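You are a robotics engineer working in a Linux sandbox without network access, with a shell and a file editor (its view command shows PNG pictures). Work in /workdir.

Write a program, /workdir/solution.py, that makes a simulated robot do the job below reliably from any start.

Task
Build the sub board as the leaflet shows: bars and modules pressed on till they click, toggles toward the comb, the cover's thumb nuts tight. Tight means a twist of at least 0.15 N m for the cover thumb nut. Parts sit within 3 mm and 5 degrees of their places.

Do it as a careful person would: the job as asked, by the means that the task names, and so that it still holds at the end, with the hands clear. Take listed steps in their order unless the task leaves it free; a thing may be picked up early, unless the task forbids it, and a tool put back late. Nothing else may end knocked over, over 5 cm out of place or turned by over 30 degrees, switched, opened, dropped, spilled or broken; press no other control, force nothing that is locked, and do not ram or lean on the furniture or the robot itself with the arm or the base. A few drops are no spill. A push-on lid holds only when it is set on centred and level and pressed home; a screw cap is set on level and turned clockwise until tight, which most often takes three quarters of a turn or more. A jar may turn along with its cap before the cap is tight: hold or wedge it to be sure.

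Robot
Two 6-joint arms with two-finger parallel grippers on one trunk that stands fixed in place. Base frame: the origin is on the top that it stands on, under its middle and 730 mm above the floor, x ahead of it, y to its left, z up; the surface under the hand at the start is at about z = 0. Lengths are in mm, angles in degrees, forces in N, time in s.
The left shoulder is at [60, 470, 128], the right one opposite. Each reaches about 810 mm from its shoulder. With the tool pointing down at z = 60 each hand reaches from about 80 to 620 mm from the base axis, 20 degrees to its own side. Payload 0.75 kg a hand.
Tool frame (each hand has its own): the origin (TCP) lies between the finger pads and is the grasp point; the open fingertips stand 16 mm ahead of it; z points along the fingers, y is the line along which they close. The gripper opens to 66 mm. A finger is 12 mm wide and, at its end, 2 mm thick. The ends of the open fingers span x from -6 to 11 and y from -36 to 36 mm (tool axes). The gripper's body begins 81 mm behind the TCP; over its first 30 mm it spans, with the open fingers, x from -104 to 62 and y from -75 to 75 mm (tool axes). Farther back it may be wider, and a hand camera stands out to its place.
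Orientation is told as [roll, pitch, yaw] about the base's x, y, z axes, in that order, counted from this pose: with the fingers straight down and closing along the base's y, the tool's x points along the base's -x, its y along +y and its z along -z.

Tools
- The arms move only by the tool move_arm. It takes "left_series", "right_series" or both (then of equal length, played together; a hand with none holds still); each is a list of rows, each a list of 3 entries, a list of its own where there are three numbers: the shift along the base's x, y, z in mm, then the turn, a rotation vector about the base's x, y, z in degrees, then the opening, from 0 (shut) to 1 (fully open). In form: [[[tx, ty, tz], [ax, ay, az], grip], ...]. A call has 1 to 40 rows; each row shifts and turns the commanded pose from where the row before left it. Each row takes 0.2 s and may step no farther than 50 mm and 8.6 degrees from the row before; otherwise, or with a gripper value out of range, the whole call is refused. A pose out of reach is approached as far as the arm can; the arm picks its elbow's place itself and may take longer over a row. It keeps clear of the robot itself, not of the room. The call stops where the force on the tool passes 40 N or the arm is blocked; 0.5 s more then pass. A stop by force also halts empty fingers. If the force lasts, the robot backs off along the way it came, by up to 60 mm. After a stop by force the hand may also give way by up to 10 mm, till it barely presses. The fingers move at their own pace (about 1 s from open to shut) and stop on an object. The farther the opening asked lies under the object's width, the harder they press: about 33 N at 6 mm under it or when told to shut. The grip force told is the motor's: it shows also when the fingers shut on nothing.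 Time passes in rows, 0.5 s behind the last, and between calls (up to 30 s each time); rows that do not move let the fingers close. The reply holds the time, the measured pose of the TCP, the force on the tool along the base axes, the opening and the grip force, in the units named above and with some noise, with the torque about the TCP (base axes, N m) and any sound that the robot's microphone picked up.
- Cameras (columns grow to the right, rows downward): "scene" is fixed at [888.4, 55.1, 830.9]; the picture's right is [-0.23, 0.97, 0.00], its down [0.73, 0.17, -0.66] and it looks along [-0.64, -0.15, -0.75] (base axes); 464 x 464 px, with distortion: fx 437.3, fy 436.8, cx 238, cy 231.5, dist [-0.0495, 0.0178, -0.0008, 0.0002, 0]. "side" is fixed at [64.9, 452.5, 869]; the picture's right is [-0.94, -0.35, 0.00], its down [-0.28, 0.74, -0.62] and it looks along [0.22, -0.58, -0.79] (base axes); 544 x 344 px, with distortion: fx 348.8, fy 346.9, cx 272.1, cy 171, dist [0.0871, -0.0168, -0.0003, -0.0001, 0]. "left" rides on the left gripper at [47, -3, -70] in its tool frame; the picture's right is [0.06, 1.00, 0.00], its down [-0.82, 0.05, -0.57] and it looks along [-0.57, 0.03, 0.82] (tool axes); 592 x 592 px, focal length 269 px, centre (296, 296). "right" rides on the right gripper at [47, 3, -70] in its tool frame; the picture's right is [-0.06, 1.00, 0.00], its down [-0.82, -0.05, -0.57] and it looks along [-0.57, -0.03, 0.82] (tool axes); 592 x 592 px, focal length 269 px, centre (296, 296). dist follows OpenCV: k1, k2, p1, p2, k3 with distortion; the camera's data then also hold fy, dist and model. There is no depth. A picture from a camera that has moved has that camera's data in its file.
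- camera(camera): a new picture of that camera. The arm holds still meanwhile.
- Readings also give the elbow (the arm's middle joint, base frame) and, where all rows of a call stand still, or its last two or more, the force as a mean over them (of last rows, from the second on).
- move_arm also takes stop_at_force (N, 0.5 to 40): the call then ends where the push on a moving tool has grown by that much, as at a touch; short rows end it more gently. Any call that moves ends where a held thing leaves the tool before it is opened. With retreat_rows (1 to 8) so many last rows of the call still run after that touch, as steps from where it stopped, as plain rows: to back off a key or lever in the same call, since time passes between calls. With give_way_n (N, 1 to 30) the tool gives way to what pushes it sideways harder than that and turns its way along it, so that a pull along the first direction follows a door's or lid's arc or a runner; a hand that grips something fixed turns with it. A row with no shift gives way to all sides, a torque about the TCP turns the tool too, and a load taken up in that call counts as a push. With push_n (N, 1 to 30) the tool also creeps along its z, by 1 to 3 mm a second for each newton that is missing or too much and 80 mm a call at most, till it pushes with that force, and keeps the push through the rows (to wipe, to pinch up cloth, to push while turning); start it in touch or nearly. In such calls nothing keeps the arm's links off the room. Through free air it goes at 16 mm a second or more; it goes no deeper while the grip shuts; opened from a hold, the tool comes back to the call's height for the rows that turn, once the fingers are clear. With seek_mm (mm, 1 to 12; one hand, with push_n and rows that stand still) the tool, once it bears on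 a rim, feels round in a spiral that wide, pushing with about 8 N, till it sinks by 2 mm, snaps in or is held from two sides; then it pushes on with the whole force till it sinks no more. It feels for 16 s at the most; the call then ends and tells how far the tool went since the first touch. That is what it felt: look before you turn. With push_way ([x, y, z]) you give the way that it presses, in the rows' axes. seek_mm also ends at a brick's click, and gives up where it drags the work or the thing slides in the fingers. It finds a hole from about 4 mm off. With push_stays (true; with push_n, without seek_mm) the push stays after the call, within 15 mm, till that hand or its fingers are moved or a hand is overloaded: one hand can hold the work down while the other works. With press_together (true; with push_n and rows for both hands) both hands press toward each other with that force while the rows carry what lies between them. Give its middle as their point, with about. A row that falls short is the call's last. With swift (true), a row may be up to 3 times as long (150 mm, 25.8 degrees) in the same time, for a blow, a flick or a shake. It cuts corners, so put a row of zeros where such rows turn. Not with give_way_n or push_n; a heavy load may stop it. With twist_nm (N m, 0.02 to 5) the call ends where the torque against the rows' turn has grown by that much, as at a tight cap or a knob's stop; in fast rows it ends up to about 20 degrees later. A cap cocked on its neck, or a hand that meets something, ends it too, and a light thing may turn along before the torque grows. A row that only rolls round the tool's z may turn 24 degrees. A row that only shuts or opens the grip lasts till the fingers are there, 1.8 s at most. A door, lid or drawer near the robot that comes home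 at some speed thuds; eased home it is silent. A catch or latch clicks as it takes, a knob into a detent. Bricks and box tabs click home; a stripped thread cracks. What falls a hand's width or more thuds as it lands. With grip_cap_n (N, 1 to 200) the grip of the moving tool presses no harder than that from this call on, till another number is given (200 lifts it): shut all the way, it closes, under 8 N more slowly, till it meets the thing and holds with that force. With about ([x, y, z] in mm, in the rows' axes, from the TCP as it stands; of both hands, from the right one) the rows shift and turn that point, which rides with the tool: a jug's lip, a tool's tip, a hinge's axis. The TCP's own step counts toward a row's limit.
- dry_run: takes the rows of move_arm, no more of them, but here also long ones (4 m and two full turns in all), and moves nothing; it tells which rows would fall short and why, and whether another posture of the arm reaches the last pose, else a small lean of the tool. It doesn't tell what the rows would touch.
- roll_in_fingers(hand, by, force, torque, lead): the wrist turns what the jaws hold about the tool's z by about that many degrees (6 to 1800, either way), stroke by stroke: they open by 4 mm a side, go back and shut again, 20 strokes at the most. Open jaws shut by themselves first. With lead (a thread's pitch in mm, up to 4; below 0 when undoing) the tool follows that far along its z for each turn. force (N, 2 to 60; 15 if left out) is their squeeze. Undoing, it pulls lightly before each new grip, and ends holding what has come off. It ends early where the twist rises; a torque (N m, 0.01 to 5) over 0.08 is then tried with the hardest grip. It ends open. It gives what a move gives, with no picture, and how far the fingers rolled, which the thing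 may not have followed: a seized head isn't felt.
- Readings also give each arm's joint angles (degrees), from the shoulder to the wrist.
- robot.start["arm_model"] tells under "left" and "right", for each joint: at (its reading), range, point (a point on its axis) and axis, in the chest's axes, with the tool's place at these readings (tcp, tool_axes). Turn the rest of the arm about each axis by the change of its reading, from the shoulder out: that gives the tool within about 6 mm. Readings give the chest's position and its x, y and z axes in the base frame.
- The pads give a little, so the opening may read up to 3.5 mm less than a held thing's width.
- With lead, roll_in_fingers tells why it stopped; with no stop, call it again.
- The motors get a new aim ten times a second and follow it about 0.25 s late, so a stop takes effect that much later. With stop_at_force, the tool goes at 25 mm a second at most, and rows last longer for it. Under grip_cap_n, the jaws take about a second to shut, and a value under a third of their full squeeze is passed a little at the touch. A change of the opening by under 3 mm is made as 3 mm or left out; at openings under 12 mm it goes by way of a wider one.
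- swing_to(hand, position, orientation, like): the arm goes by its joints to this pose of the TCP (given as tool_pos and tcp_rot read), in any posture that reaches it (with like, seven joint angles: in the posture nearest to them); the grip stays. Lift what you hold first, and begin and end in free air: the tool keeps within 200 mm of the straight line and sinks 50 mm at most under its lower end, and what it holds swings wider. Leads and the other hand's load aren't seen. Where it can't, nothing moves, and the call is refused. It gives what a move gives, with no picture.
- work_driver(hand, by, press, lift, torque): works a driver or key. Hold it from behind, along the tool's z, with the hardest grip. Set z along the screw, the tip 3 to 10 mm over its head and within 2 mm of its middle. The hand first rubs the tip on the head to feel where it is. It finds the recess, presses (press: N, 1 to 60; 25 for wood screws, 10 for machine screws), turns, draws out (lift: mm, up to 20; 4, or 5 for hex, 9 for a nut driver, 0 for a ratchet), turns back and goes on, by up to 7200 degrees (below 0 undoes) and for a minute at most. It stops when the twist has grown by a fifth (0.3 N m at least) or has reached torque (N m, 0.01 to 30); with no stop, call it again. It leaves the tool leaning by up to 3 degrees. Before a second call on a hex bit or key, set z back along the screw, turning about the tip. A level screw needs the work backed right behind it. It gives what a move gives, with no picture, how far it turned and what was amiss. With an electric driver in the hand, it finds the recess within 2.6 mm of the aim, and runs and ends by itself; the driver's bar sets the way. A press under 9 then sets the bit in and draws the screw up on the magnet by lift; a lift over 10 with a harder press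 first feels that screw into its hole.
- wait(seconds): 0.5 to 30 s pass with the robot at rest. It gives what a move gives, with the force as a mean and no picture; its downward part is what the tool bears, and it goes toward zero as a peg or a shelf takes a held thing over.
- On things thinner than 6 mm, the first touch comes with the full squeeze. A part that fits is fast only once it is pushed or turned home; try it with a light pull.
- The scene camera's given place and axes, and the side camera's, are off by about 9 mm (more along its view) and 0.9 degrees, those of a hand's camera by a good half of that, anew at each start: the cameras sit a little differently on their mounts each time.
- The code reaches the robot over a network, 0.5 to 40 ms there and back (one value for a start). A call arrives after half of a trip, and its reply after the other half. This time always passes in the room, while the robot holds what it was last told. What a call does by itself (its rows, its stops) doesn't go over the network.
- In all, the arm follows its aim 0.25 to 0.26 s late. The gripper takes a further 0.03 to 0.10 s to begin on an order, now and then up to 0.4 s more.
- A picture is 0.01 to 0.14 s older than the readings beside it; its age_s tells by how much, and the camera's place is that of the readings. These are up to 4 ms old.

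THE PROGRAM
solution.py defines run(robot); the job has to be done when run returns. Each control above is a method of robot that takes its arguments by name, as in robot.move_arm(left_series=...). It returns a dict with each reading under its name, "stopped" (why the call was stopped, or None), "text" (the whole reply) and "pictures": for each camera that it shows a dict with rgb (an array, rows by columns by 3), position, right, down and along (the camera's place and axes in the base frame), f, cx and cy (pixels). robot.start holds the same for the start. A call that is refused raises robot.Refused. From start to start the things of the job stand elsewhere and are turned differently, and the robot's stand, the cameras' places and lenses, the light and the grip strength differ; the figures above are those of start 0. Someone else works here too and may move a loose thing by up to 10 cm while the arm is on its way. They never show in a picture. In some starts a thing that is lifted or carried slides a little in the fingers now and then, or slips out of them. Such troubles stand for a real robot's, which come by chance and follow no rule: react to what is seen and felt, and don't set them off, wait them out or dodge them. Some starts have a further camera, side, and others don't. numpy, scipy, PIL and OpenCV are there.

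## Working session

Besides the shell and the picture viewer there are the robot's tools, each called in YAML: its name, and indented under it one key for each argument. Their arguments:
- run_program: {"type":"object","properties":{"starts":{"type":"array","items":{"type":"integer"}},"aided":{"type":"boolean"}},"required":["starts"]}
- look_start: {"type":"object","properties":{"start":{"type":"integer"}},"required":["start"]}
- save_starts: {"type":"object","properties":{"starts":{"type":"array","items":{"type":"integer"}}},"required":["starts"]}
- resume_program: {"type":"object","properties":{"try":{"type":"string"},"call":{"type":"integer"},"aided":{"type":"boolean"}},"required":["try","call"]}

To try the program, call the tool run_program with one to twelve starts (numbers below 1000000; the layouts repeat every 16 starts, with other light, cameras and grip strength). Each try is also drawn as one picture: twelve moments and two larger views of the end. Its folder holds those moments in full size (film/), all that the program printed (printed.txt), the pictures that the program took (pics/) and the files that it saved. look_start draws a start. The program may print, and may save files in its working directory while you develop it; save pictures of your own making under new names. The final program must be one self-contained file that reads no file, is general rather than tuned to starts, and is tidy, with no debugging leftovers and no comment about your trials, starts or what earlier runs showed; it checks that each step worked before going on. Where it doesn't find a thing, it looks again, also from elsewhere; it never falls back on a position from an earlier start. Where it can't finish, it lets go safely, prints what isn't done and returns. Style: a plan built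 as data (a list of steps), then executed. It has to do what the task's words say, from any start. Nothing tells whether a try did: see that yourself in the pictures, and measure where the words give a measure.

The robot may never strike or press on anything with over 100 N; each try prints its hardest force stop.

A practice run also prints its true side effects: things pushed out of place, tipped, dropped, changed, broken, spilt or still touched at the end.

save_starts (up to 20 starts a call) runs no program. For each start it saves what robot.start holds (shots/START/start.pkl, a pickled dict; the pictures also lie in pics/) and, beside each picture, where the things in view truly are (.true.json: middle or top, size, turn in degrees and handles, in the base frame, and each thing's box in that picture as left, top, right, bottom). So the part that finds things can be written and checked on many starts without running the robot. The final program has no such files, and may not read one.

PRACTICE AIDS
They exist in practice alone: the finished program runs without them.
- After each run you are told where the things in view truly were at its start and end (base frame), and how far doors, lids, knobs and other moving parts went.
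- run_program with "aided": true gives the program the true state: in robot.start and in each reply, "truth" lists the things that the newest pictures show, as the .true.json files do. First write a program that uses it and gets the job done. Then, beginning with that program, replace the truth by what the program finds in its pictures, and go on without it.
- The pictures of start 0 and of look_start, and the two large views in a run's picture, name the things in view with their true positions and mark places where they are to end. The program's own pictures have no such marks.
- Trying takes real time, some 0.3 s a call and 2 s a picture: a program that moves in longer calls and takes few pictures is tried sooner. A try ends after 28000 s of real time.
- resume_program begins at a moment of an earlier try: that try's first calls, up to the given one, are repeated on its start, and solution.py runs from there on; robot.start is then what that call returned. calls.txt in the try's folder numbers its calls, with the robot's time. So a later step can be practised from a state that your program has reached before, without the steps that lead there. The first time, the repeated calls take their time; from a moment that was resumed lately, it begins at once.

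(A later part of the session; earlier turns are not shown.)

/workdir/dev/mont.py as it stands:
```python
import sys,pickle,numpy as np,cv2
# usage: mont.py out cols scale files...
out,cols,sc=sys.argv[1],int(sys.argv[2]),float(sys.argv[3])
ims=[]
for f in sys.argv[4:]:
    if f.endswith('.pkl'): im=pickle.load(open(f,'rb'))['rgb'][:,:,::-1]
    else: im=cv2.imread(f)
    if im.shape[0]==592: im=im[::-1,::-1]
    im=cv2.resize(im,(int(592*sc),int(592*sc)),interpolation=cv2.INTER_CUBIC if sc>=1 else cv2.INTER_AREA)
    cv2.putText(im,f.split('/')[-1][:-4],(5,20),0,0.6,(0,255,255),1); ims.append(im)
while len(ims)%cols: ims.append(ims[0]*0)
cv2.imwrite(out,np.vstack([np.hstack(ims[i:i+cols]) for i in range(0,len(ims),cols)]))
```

View /workdir/v/a.png

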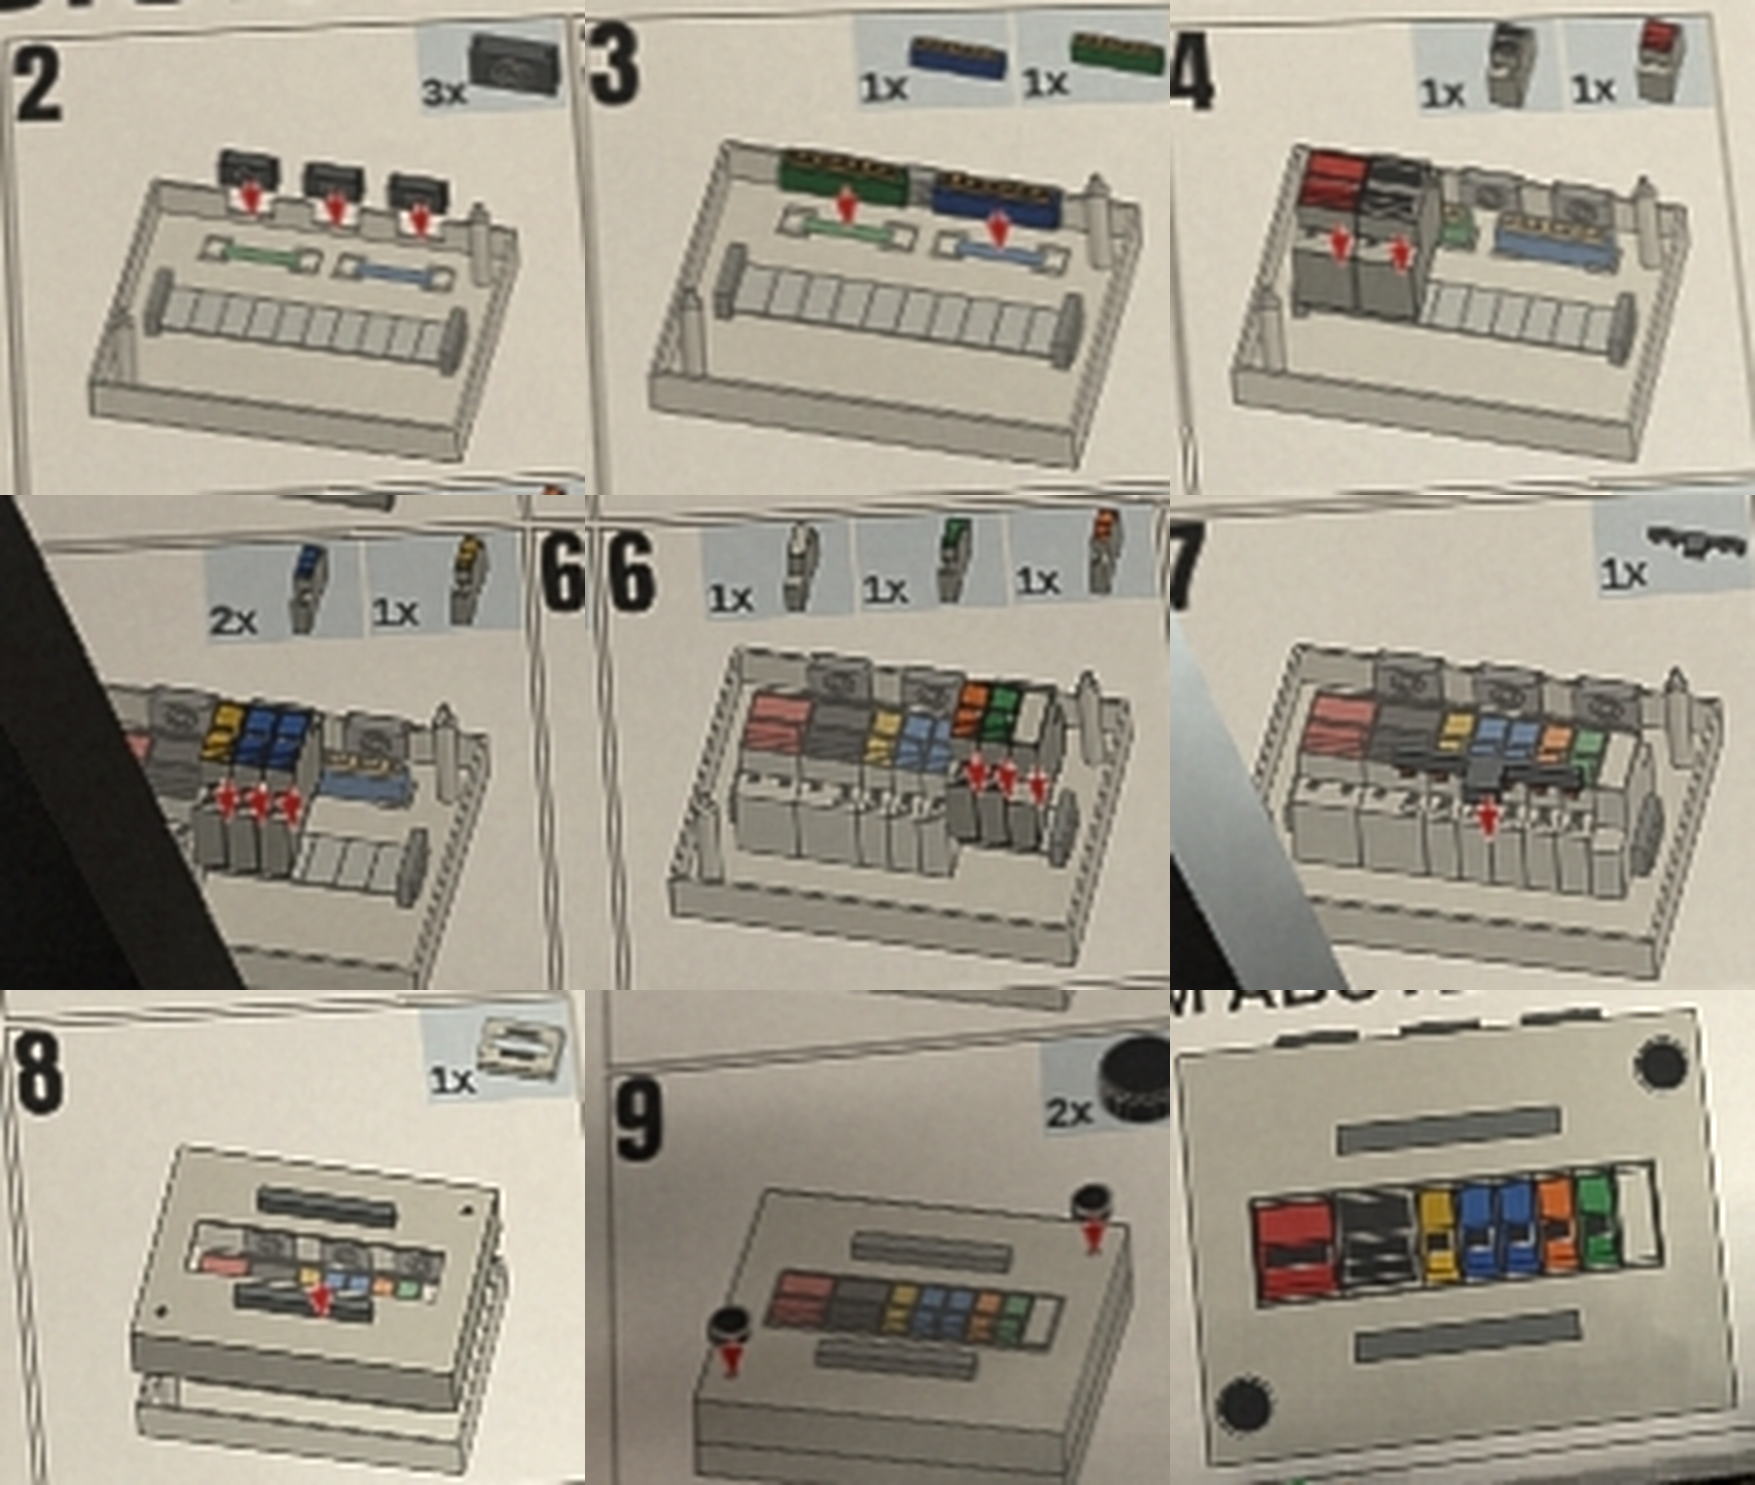

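```bash
cd /workdir; cat > dev/base.py <<'EOF'
import numpy as np, cv2, pickle, time
from scipy.spatial.transform import Rotation as Rot
R0 = np.diag([-1.0, 1.0, -1.0])
def rpy(r, p, y): return Rot.from_euler('xyz', [r, p, y], degrees=True).as_matrix() @ R0
def to_rpy(R): return Rot.from_matrix(R @ R0.T).as_euler('xyz', degrees=True)
LOG = []
class X:
    def __init__(s, robot):
        s.r = robot; s.last = robot.start; s.grip = {'left': 1.0, 'right': 1.0}; s.n = 0
        s.cmd = {h: s.pose(h) for h in s.grip}
    def pose(s, h): return np.array(s.last[h + '_tool_pos']), rpy(*s.last[h + '_tcp_rot'])
    def call(s, name, **kw):
        r = getattr(s.r, name)(**kw)
        if 'left_tool_pos' in r: s.last = r
        LOG.append((name, kw, {k: v for k, v in r.items() if k != 'pictures'}, dict(s.cmd)))
        return r
    def save(s): pickle.dump(LOG, open('log.pkl', 'wb'))
    def show(s, h, tag=''):
        r = s.last
        print(tag, 't', r['time'], r[h + '_tool_pos'], r[h + '_tcp_rot'], 'F', r[h + '_ft_force'], 'op', r[h + '_opening'], r[h + '_grasp_force'], r['stopped'], [l for l in r['text'].split('\n') if not l.startswith(('left_', 'right_', 'chest', 'time')) and 'joints allow' not in l])
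    def rel(s, h, d, rv=(0, 0, 0), n=None, hold=0, grip=None, step=30, **kw):
        d = np.array(d, float); rv = np.array(rv, float)
        if grip is not None: s.grip[h] = grip
        n = n or int(max(1, np.ceil(np.linalg.norm(d) / step), np.ceil(np.linalg.norm(rv) / 7)))
        rows = [[list(d / n), list(rv / n), s.grip[h]]] * n + [[[0, 0, 0], [0, 0, 0], s.grip[h]]] * hold
        p, R = s.cmd[h]
        s.cmd[h] = (p + d, Rot.from_rotvec(rv, degrees=True).as_matrix() @ R)
        return s.call('move_arm', **{h + '_series': rows}, **kw)
    def goto(s, h, p, R, **kw):
        p0, Rc = s.cmd[h]
        return s.rel(h, np.array(p) - p0, Rot.from_matrix(R @ Rc.T).as_rotvec(degrees=True), **kw)
    def pic(s, cam, tag):
        r = s.call('camera', camera=cam)
        d = dict(r['pictures'][cam]); d['read'] = {k: v for k, v in r.items() if k != 'pictures'}; d['cam'] = cam
        pickle.dump(d, open(f'p{s.n:03d}_{cam[0]}_{tag}.pkl', 'wb')); s.n += 1
        return d
EOF
cat > dev/e2.py <<'EOF'
def run(robot):
    x = X(robot)
    print(robot.start['truth'][:3] if 'truth' in robot.start else None)
    x.rel('left', [0,200,0], hold=1)
    def v(h,p,r,tag):
        x.goto(h,p,rpy(*r),hold=1); x.show(h,f'{x.n} {tag} {p} {r}'); x.pic(h,tag)
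    R='right'
    v(R,[250,-110,230],(0,0,0),'enc')
    v(R,[280,-110,170],(0,15,0),'enc')
    v(R,[260,-110,120],(0,0,0),'enc')
    v(R,[320,-110,110],(0,0,0),'enc')
    v(R,[330,-70,75],(0,0,0),'enc')
    v(R,[330,-130,75],(0,0,0),'enc')
    v(R,[330,-130,130],(0,0,0),'enc')
    v(R,[300,-180,150],(0,0,90),'enc')
    v(R,[350,-130,120],(0,0,90),'enc')
    v(R,[300,-90,110],(0,0,90),'enc')
    v(R,[300,-110,170],(0,0,135),'enc')
    v(R,[330,-110,150],(0,0,180),'enc')
    v(R,[400,-110,110],(0,0,180),'enc')
    v(R,[400,-110,130],(0,0,90),'comb')
    v(R,[420,-170,90],(0,0,90),'comb')
    v(R,[410,-113,80],(0,0,0),'comb')
    v(R,[450,-200,80],(0,0,0),'bar')
    v(R,[440,-200,130],(0,0,45),'bar')
    v(R,[330,-373,230],(0,0,0),'cover')
    v(R,[380,-373,150],(0,10,0),'cover')
    v(R,[300,-373,130],(0,0,0),'cover')
    v(R,[400,-300,170],(0,0,-90),'cover')
    v(R,[230,-320,130],(0,0,0),'entry')
    v(R,[230,-320,70],(0,0,0),'entry')
    v(R,[240,-330,70],(0,0,60),'entry')
    v(R,[240,-330,70],(0,0,100),'entry')
    v(R,[170,-300,70],(0,0,100),'entry')
    v(R,[240,-400,130],(0,0,0),'entry')
    v(R,[240,-540,80],(0,0,0),'nut')
    v(R,[240,-560,50],(0,0,-30),'nut')
    v(R,[300,-400,230],(0,0,0),'home')
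    L='left'
    v(L,[230,180,200],(0,0,0),'mod')
    v(L,[250,152,135],(0,0,0),'mod')
    v(L,[263,152,135],(0,0,-90),'mod')
    v(L,[263,310,135],(0,0,-90),'mod')
    v(L,[263,340,90],(0,0,-90),'mod')
    v(L,[340,272,135],(0,0,-90),'mod')
    v(L,[408,330,90],(0,0,-90),'mod')
    v(L,[408,230,140],(0,0,-90),'mod')
    v(L,[408,140,140],(0,0,-90),'mod')
    v(L,[380,112,135],(0,0,0),'mod')
    v(L,[440,190,135],(0,0,0),'mod')
    v(L,[460,190,135],(0,0,-45),'mod')
    v(L,[400,60,135],(0,0,-30),'mod')
    v(L,[280,0,160],(0,0,-60),'enc')
    v(L,[160,0,160],(0,0,0),'enc')
    v(L,[160,100,110],(0,0,0),'mod')
    v(L,[160,200,110],(0,0,0),'mod')
    v(L,[300,300,230],(0,0,0),'home')
    x.pic('scene','end')
    x.save()
EOF
cat dev/base.py dev/e2.py > solution.py
```

```text
(no output)
```

run_program:
  starts: [0]
  aided: true

```text
start 0: the program ran to its end; ended at 101 s after 100 calls; force stops 0; side effects: none; picture: runs/004_start0/film.png
truly, at the start (base frame, mm): comb busbar middle [426.0, -113.0, 30.0], turned -90.0 degrees; cable entry middle [149.0, -305.0, 12.0], turned -32.0 degrees; cable entry middle [243.0, -320.0, 27.0], turned 101.0 degrees; cable entry middle [226.0, -472.0, 27.0], turned -3.0 degrees; sub board cover middle [408.0, -373.0, 43.0], turned -90.0 degrees; main switch middle [484.0, 183.0, 33.0], turned -83.0 degrees; earth leakage breaker middle [408.0, 112.0, 55.0], turned -90.0 degrees; twenty five amp breaker middle [263.0, 152.0, 55.0], turned -90.0 degrees; twenty amp breaker middle [263.0, 277.0, 55.0], turned -90.0 degrees; twenty amp breaker middle [263.0, 87.0, 55.0], turned -90.0 degrees; ten amp breaker middle [408.0, 272.0, 55.0], turned -90.0 degrees; six amp breaker middle [263.0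, 215.0, 55.0], turned -90.0 degrees; blank module middle [448.0, 37.0, 51.0], turned -90.0 degrees; earth bar middle [479.0, -207.0, 22.0], turned 37.0 degrees; neutral bar middle [474.0, -29.0, 22.0], turned -9.0 degrees; cover thumb nut middle [226.0, -560.0, 9.0], turned 144.0 degrees
truly, at the end (base frame, mm): comb busbar middle [426.0, -113.0, 30.0], turned -90.0 degrees; cable entry middle [149.0, -305.0, 12.0], turned -32.0 degrees; cable entry middle [243.0, -320.0, 27.0], turned 101.0 degrees; cable entry middle [226.0, -472.0, 27.0], turned -3.0 degrees; sub board cover middle [408.0, -373.0, 43.0], turned -90.0 degrees; main switch middle [484.0, 183.0, 33.0], turned -83.0 degrees; earth leakage breaker middle [408.0, 112.0, 55.0], turned -90.0 degrees; twenty five amp breaker middle [263.0, 152.0, 55.0], turned -90.0 degrees; twenty amp breaker middle [263.0, 277.0, 55.0], turned -90.0 degrees; twenty amp breaker middle [263.0, 87.0, 55.0], turned -90.0 degrees; ten amp breaker middle [408.0, 272.0, 55.0], turned -90.0 degrees; six amp breaker middle [263.0, 215.0, 55.0], turned -90.0 degrees; blank module middle [448.0, 37.0, 51.0], turned -90.0 degrees; earth bar middle [479.0, -207.0, 22.0], turned 37.0 degrees; neutral bar middle [474.0, -29.0, 22.0], turned -9.0 degrees; cover thumb nut middle [226.0, -560.0, 9.0], turned 144.0 degrees
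2.0 [239.7, -540.7, 82.3] [0.3, -0.5, 0.1] F [0.9, 0.4, 3.2] op 66.0 0.1 None []
29 nut [240, -560, 50] (0, 0, -30) t 63.9 [240.8, -559.7, 53.3] [0.2, -0.3, -29.7] F [1.2, -0.2, 2.9] op 66.0 0.0 None []
30 home [300, -400, 230] (0, 0, 0) t 66.4 [297.5, -400.0, 226.8] [-0.1, 0.1, -0.1] F [-4.9, -1.8, -3.7] op 66.0 0.0 None []
31 mod [230, 180, 200] (0, 0, 0) t 67.8 [232.3, 180.5, 206.1] [-0.1, 0.1, 0.0] F [3.2, -5.0, 3.1] op 66.0 0.0 None []
32 mod [250, 152, 135] (0, 0, 0) t 69.2 [248.1, 153.0, 144.7] [-0.7, -0.2, 0.0] F [-0.1, -0.7, 3.5] op 66.0 0.0 None []
33 mod [263, 152, 135] (0, 0, -90) t 72.7 [259.8, 155.4, 139.6] [-1.6, 0.0, -89.6] F [-1.4, 2.1, -0.2] op 66.0 0.1 None []
34 mod [263, 310, 135] (0, 0, -90) t 74.7 [263.0, 308.9, 140.9] [-1.7, -0.1, -89.8] F [5.9, -4.5, 0.4] op 66.0 0.2 None []
35 mod [263, 340, 90] (0, 0, -90) t 75.8 [261.0, 340.2, 97.5] [-1.7, -0.2, -89.8] F [3.5, -1.5, 1.0] op 66.0 0.0 None []
36 mod [340, 272, 135] (0, 0, -90) t 77.5 [337.5, 273.1, 138.0] [-1.7, -0.2, -89.9] F [-5.5, 4.0, -0.9] op 66.0 0.1 None []
37 mod [408, 330, 90] (0, 0, -90) t 79.0 [404.0, 333.8, 93.7] [-2.1, -0.2, -89.8] F [-4.9, 2.9, -0.7] op 66.0 0.1 None []
38 mod [408, 230, 140] (0, 0, -90) t 80.7 [402.5, 232.7, 143.4] [-1.8, -0.1, -90.1] F [-7.3, 5.6, -3.3] op 66.0 0.1 None []
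39 mod [408, 140, 140] (0, 0, -90) t 82.1 [402.9, 142.6, 143.2] [-1.7, 0.0, -90.2] F [-8.3, 7.1, -2.3] op 66.0 0.1 None []
40 mod [380, 112, 135] (0, 0, 0) t 85.5 [376.7, 113.7, 135.7] [0.0, 0.5, -0.3] F [-3.8, 4.4, -2.3] op 66.0 0.0 None []
41 mod [440, 190, 135] (0, 0, 0) t 87.1 [438.4, 191.5, 129.3] [0.3, 1.0, 0.2] F [9.4, -7.5, 0.0] op 66.0 0.0 None []
42 mod [460, 190, 135] (0, 0, -45) t 89.3 [456.3, 192.2, 138.2] [-1.5, 0.6, -44.7] F [-8.9, 5.9, -1.9] op 66.0 0.0 None []
43 mod [400, 60, 135] (0, 0, -30) t 91.1 [398.3, 62.9, 137.2] [-1.0, 0.4, -30.3] F [-9.0, 10.5, -3.4] op 66.0 0.1 None []
44 enc [280, 0, 160] (0, 0, -60) t 92.9 [278.8, -0.6, 154.2] [-1.0, 1.6, -60.1] F [-1.0, 5.8, -4.4] op 66.0 0.1 None []
45 enc [160, 0, 160] (0, 0, 0) t 95.5 [160.5, -1.0, 154.0] [0.7, -0.1, -0.2] F [2.8, -10.5, 0.9] op 66.0 0.0 None []
46 mod [160, 100, 110] (0, 0, 0) t 97.1 [160.2, 99.8, 109.6] [0.4, -0.1, 0.2] F [1.8, -8.4, -0.2] op 66.0 0.0 None []
47 mod [160, 200, 110] (0, 0, 0) t 98.7 [160.5, 199.1, 115.5] [0.0, -0.1, 0.1] F [2.8, -6.2, 1.2] op 66.0 0.0 None []
48 home [300, 300, 230] (0, 0, 0) t 100.9 [298.2, 299.9, 233.2] [-0.6, 0.1, 0.2] F [-5.2, 3.0, -3.7] op 66.0 0.1 None []
```

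```bash
cd /workdir; head -c 900 runs/004_start0/printed.txt; python3 dev/mont.py v/a.png 3 1 runs/004_start0/p00[0-8]*.pkl;  python3 dev/mont.py v/b.png 3 1 runs/004_start0/p009*.pkl runs/004_start0/p01[0-7]*.pkl
```

```text
[{'name': 'comb busbar', 'centre': [426.0, -113.0, 30.0], 'size': [104.0, 25.0, 23.0], 'yaw': -90.0, 'tilt': 0, 'foot_top_z': [18.0, 41.0]}, {'name': 'cable entry', 'centre': [149.0, -305.0, 12.0], 'size': [36.0, 11.0, 23.0], 'yaw': -32.0, 'tilt': 0, 'foot_top_z': [0.0, 23.0]}, {'name': 'cable entry', 'centre': [243.0, -320.0, 27.0], 'size': [36.0, 11.0, 23.0], 'yaw': 101.0, 'tilt': 0, 'foot_top_z': [15.0, 38.0]}]
0 enc [250, -110, 230] (0, 0, 0) t 5.1 [250.7, -114.2, 228.9] [-0.6, -0.2, -0.1] F [-4.2, -7.8, -4.8] op 66.0 0.1 None []
1 enc [280, -110, 170] (0, 15, 0) t 6.5 [280.5, -112.8, 167.1] [-0.7, 14.4, -0.2] F [-6.1, -7.9, -3.5] op 66.0 0.1 None []
2 enc [260, -110, 120] (0, 0, 0) t 7.9 [259.7, -110.8, 112.2] [-1.3, 0.5, 0.0] F [5.7, 9.6, 0.7] op 66.0 0.1 None []
3 enc [320, -110, 110] (0, 0, 0) t 9.3 [316.4, -113.5, 108.2] [-0.6, 0.2, -0.1] F [-5.3, -8.1, -1.8] op 66.0 0.1 None []
```

View /workdir/v/a.png

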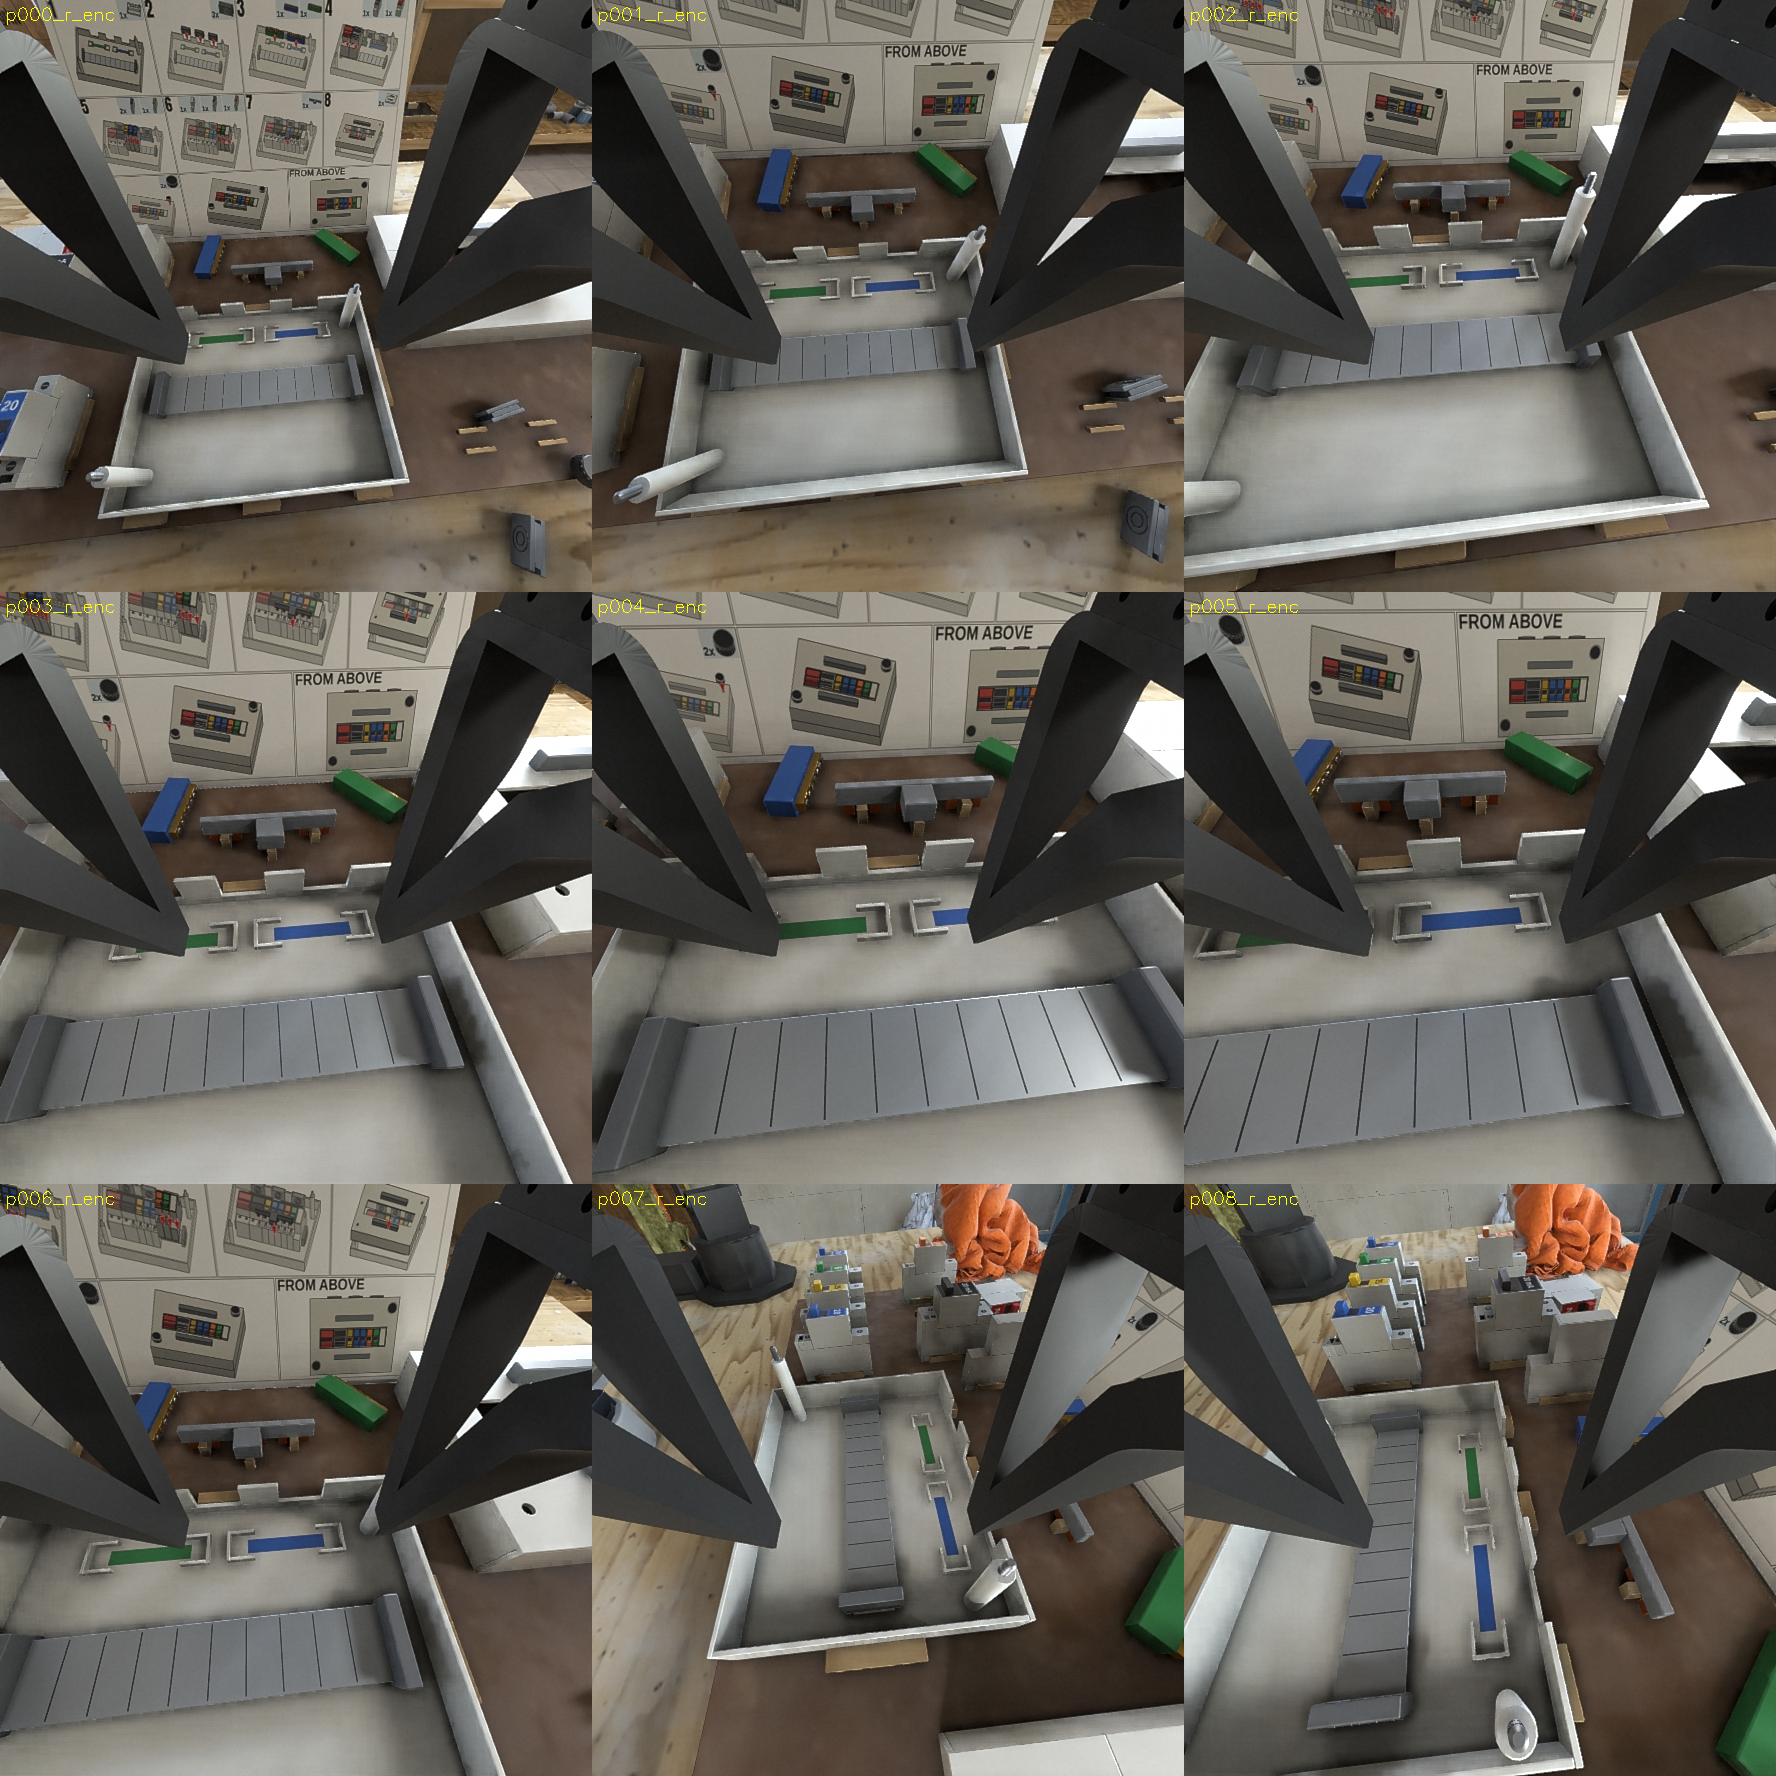

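View /workdir/v/b.png

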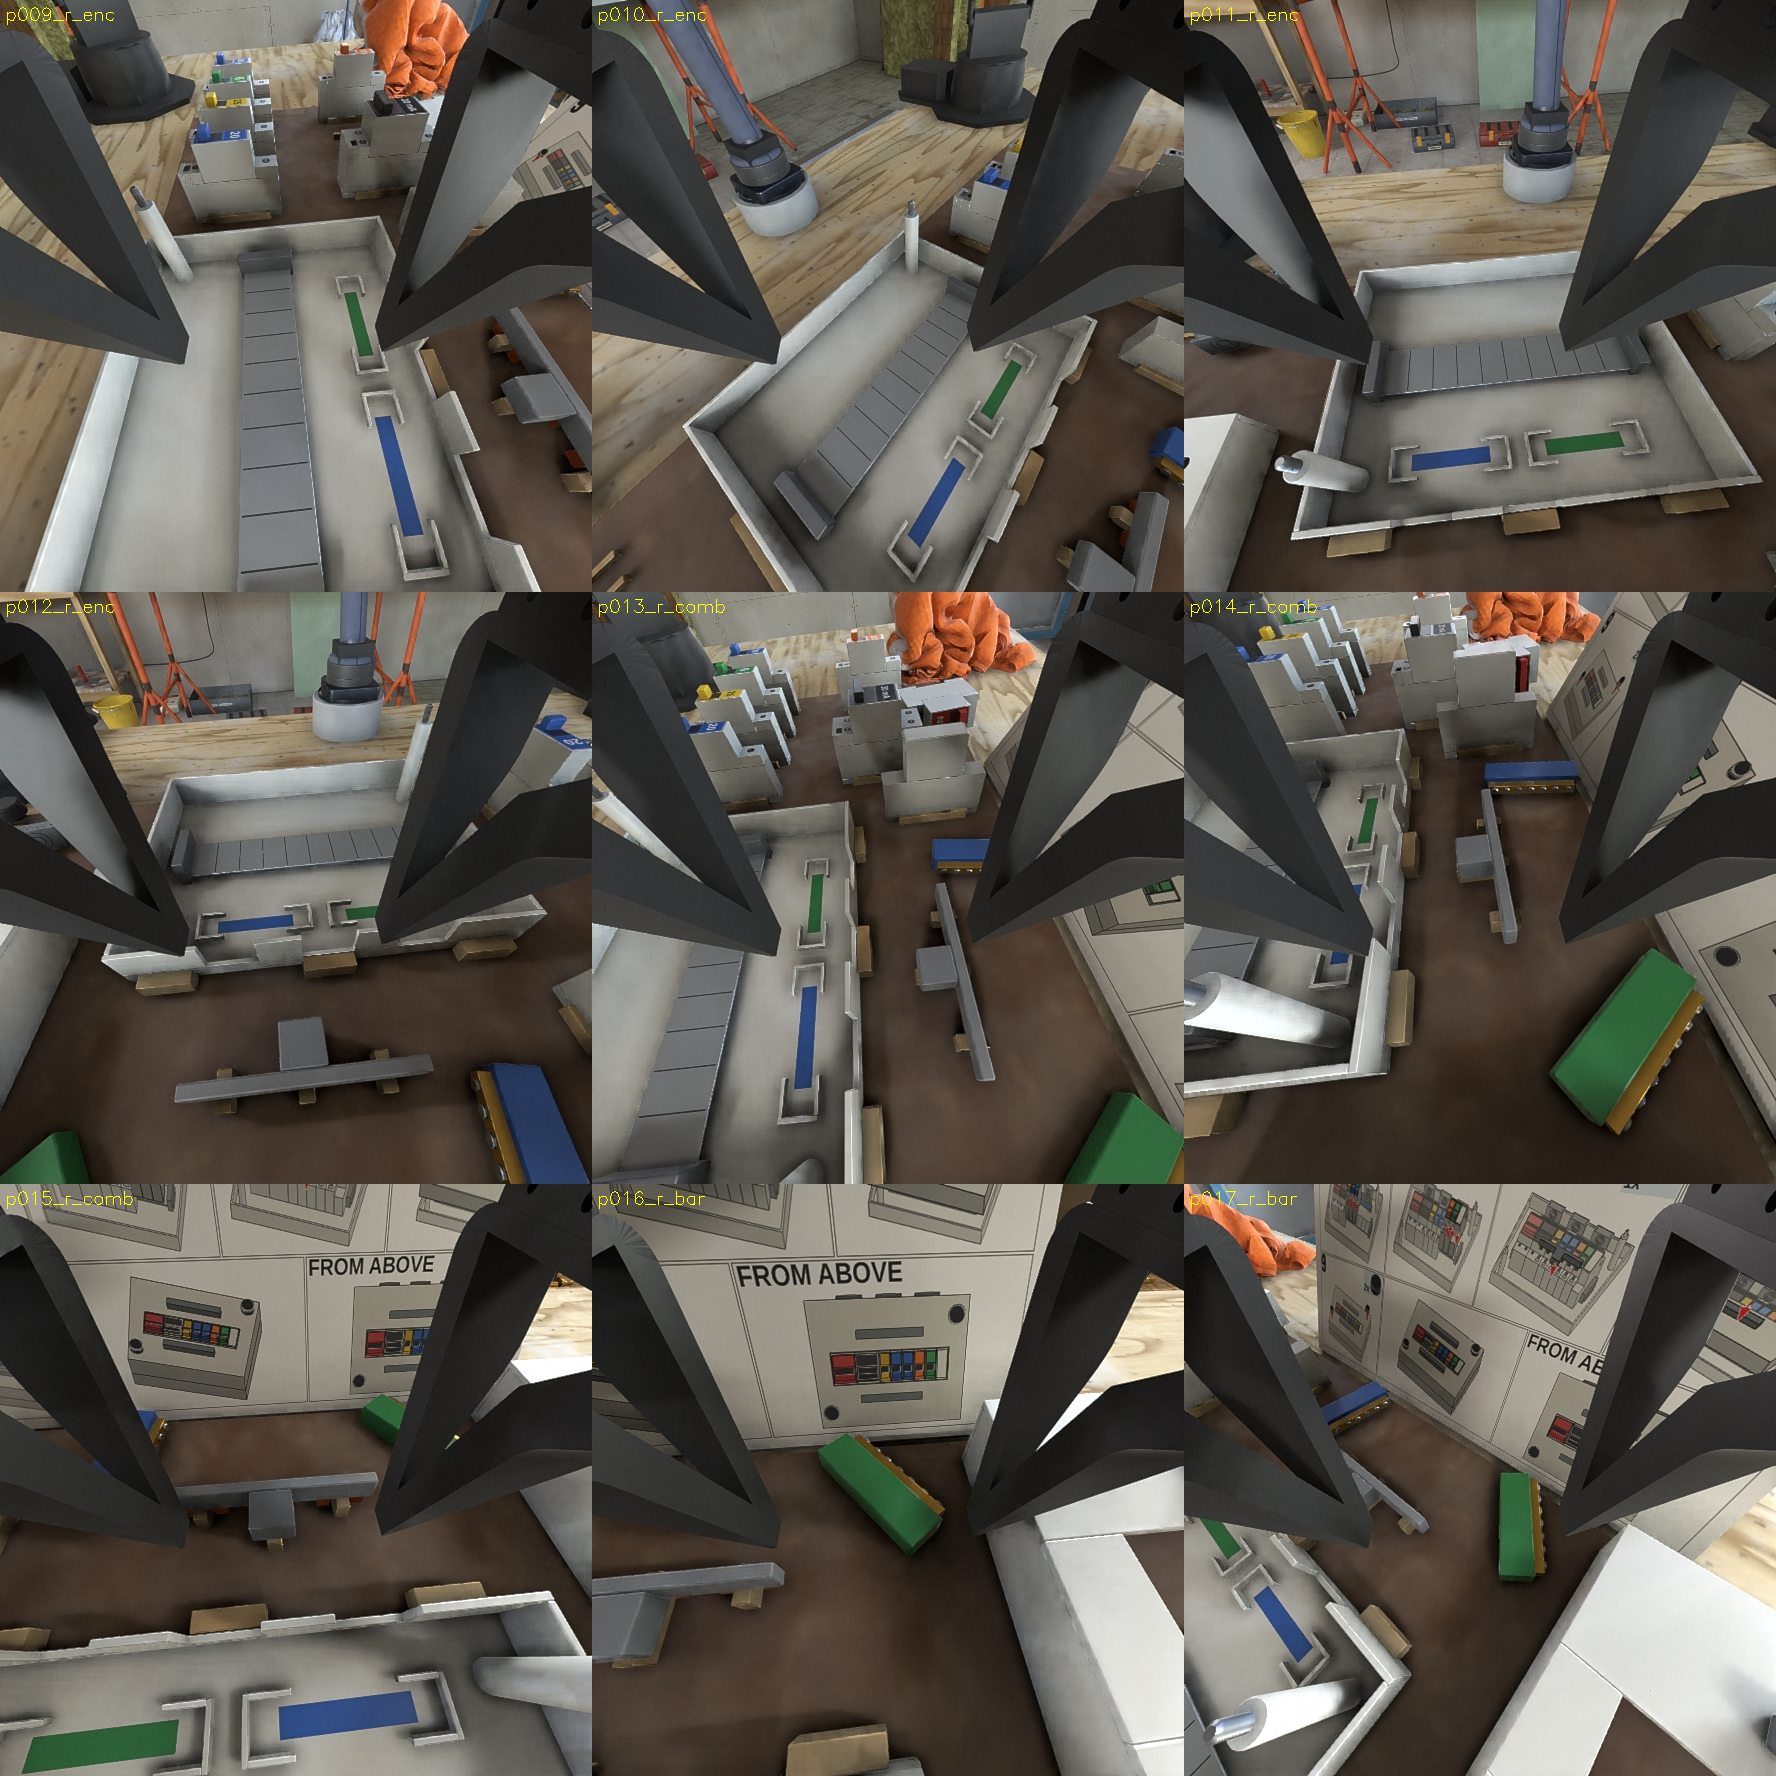

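```bash
cd /workdir; R=runs/004_start0; python3 dev/mont.py v/a.png 3 1 $R/p018*.pkl $R/p019*.pkl $R/p021*.pkl $R/p02[3-9]*.pkl --2>/dev/null 2>/dev/null || python3 dev/mont.py v/a.png 3 1 $R/p018*.pkl $R/p019*.pkl $R/p021*.pkl $R/p02[345]*.pkl $R/p02[789]*.pkl;  python3 dev/mont.py v/b.png 3 1 $R/p03[23578]*.pkl $R/p04[0126]*.pkl
```

```text
(no output)
```

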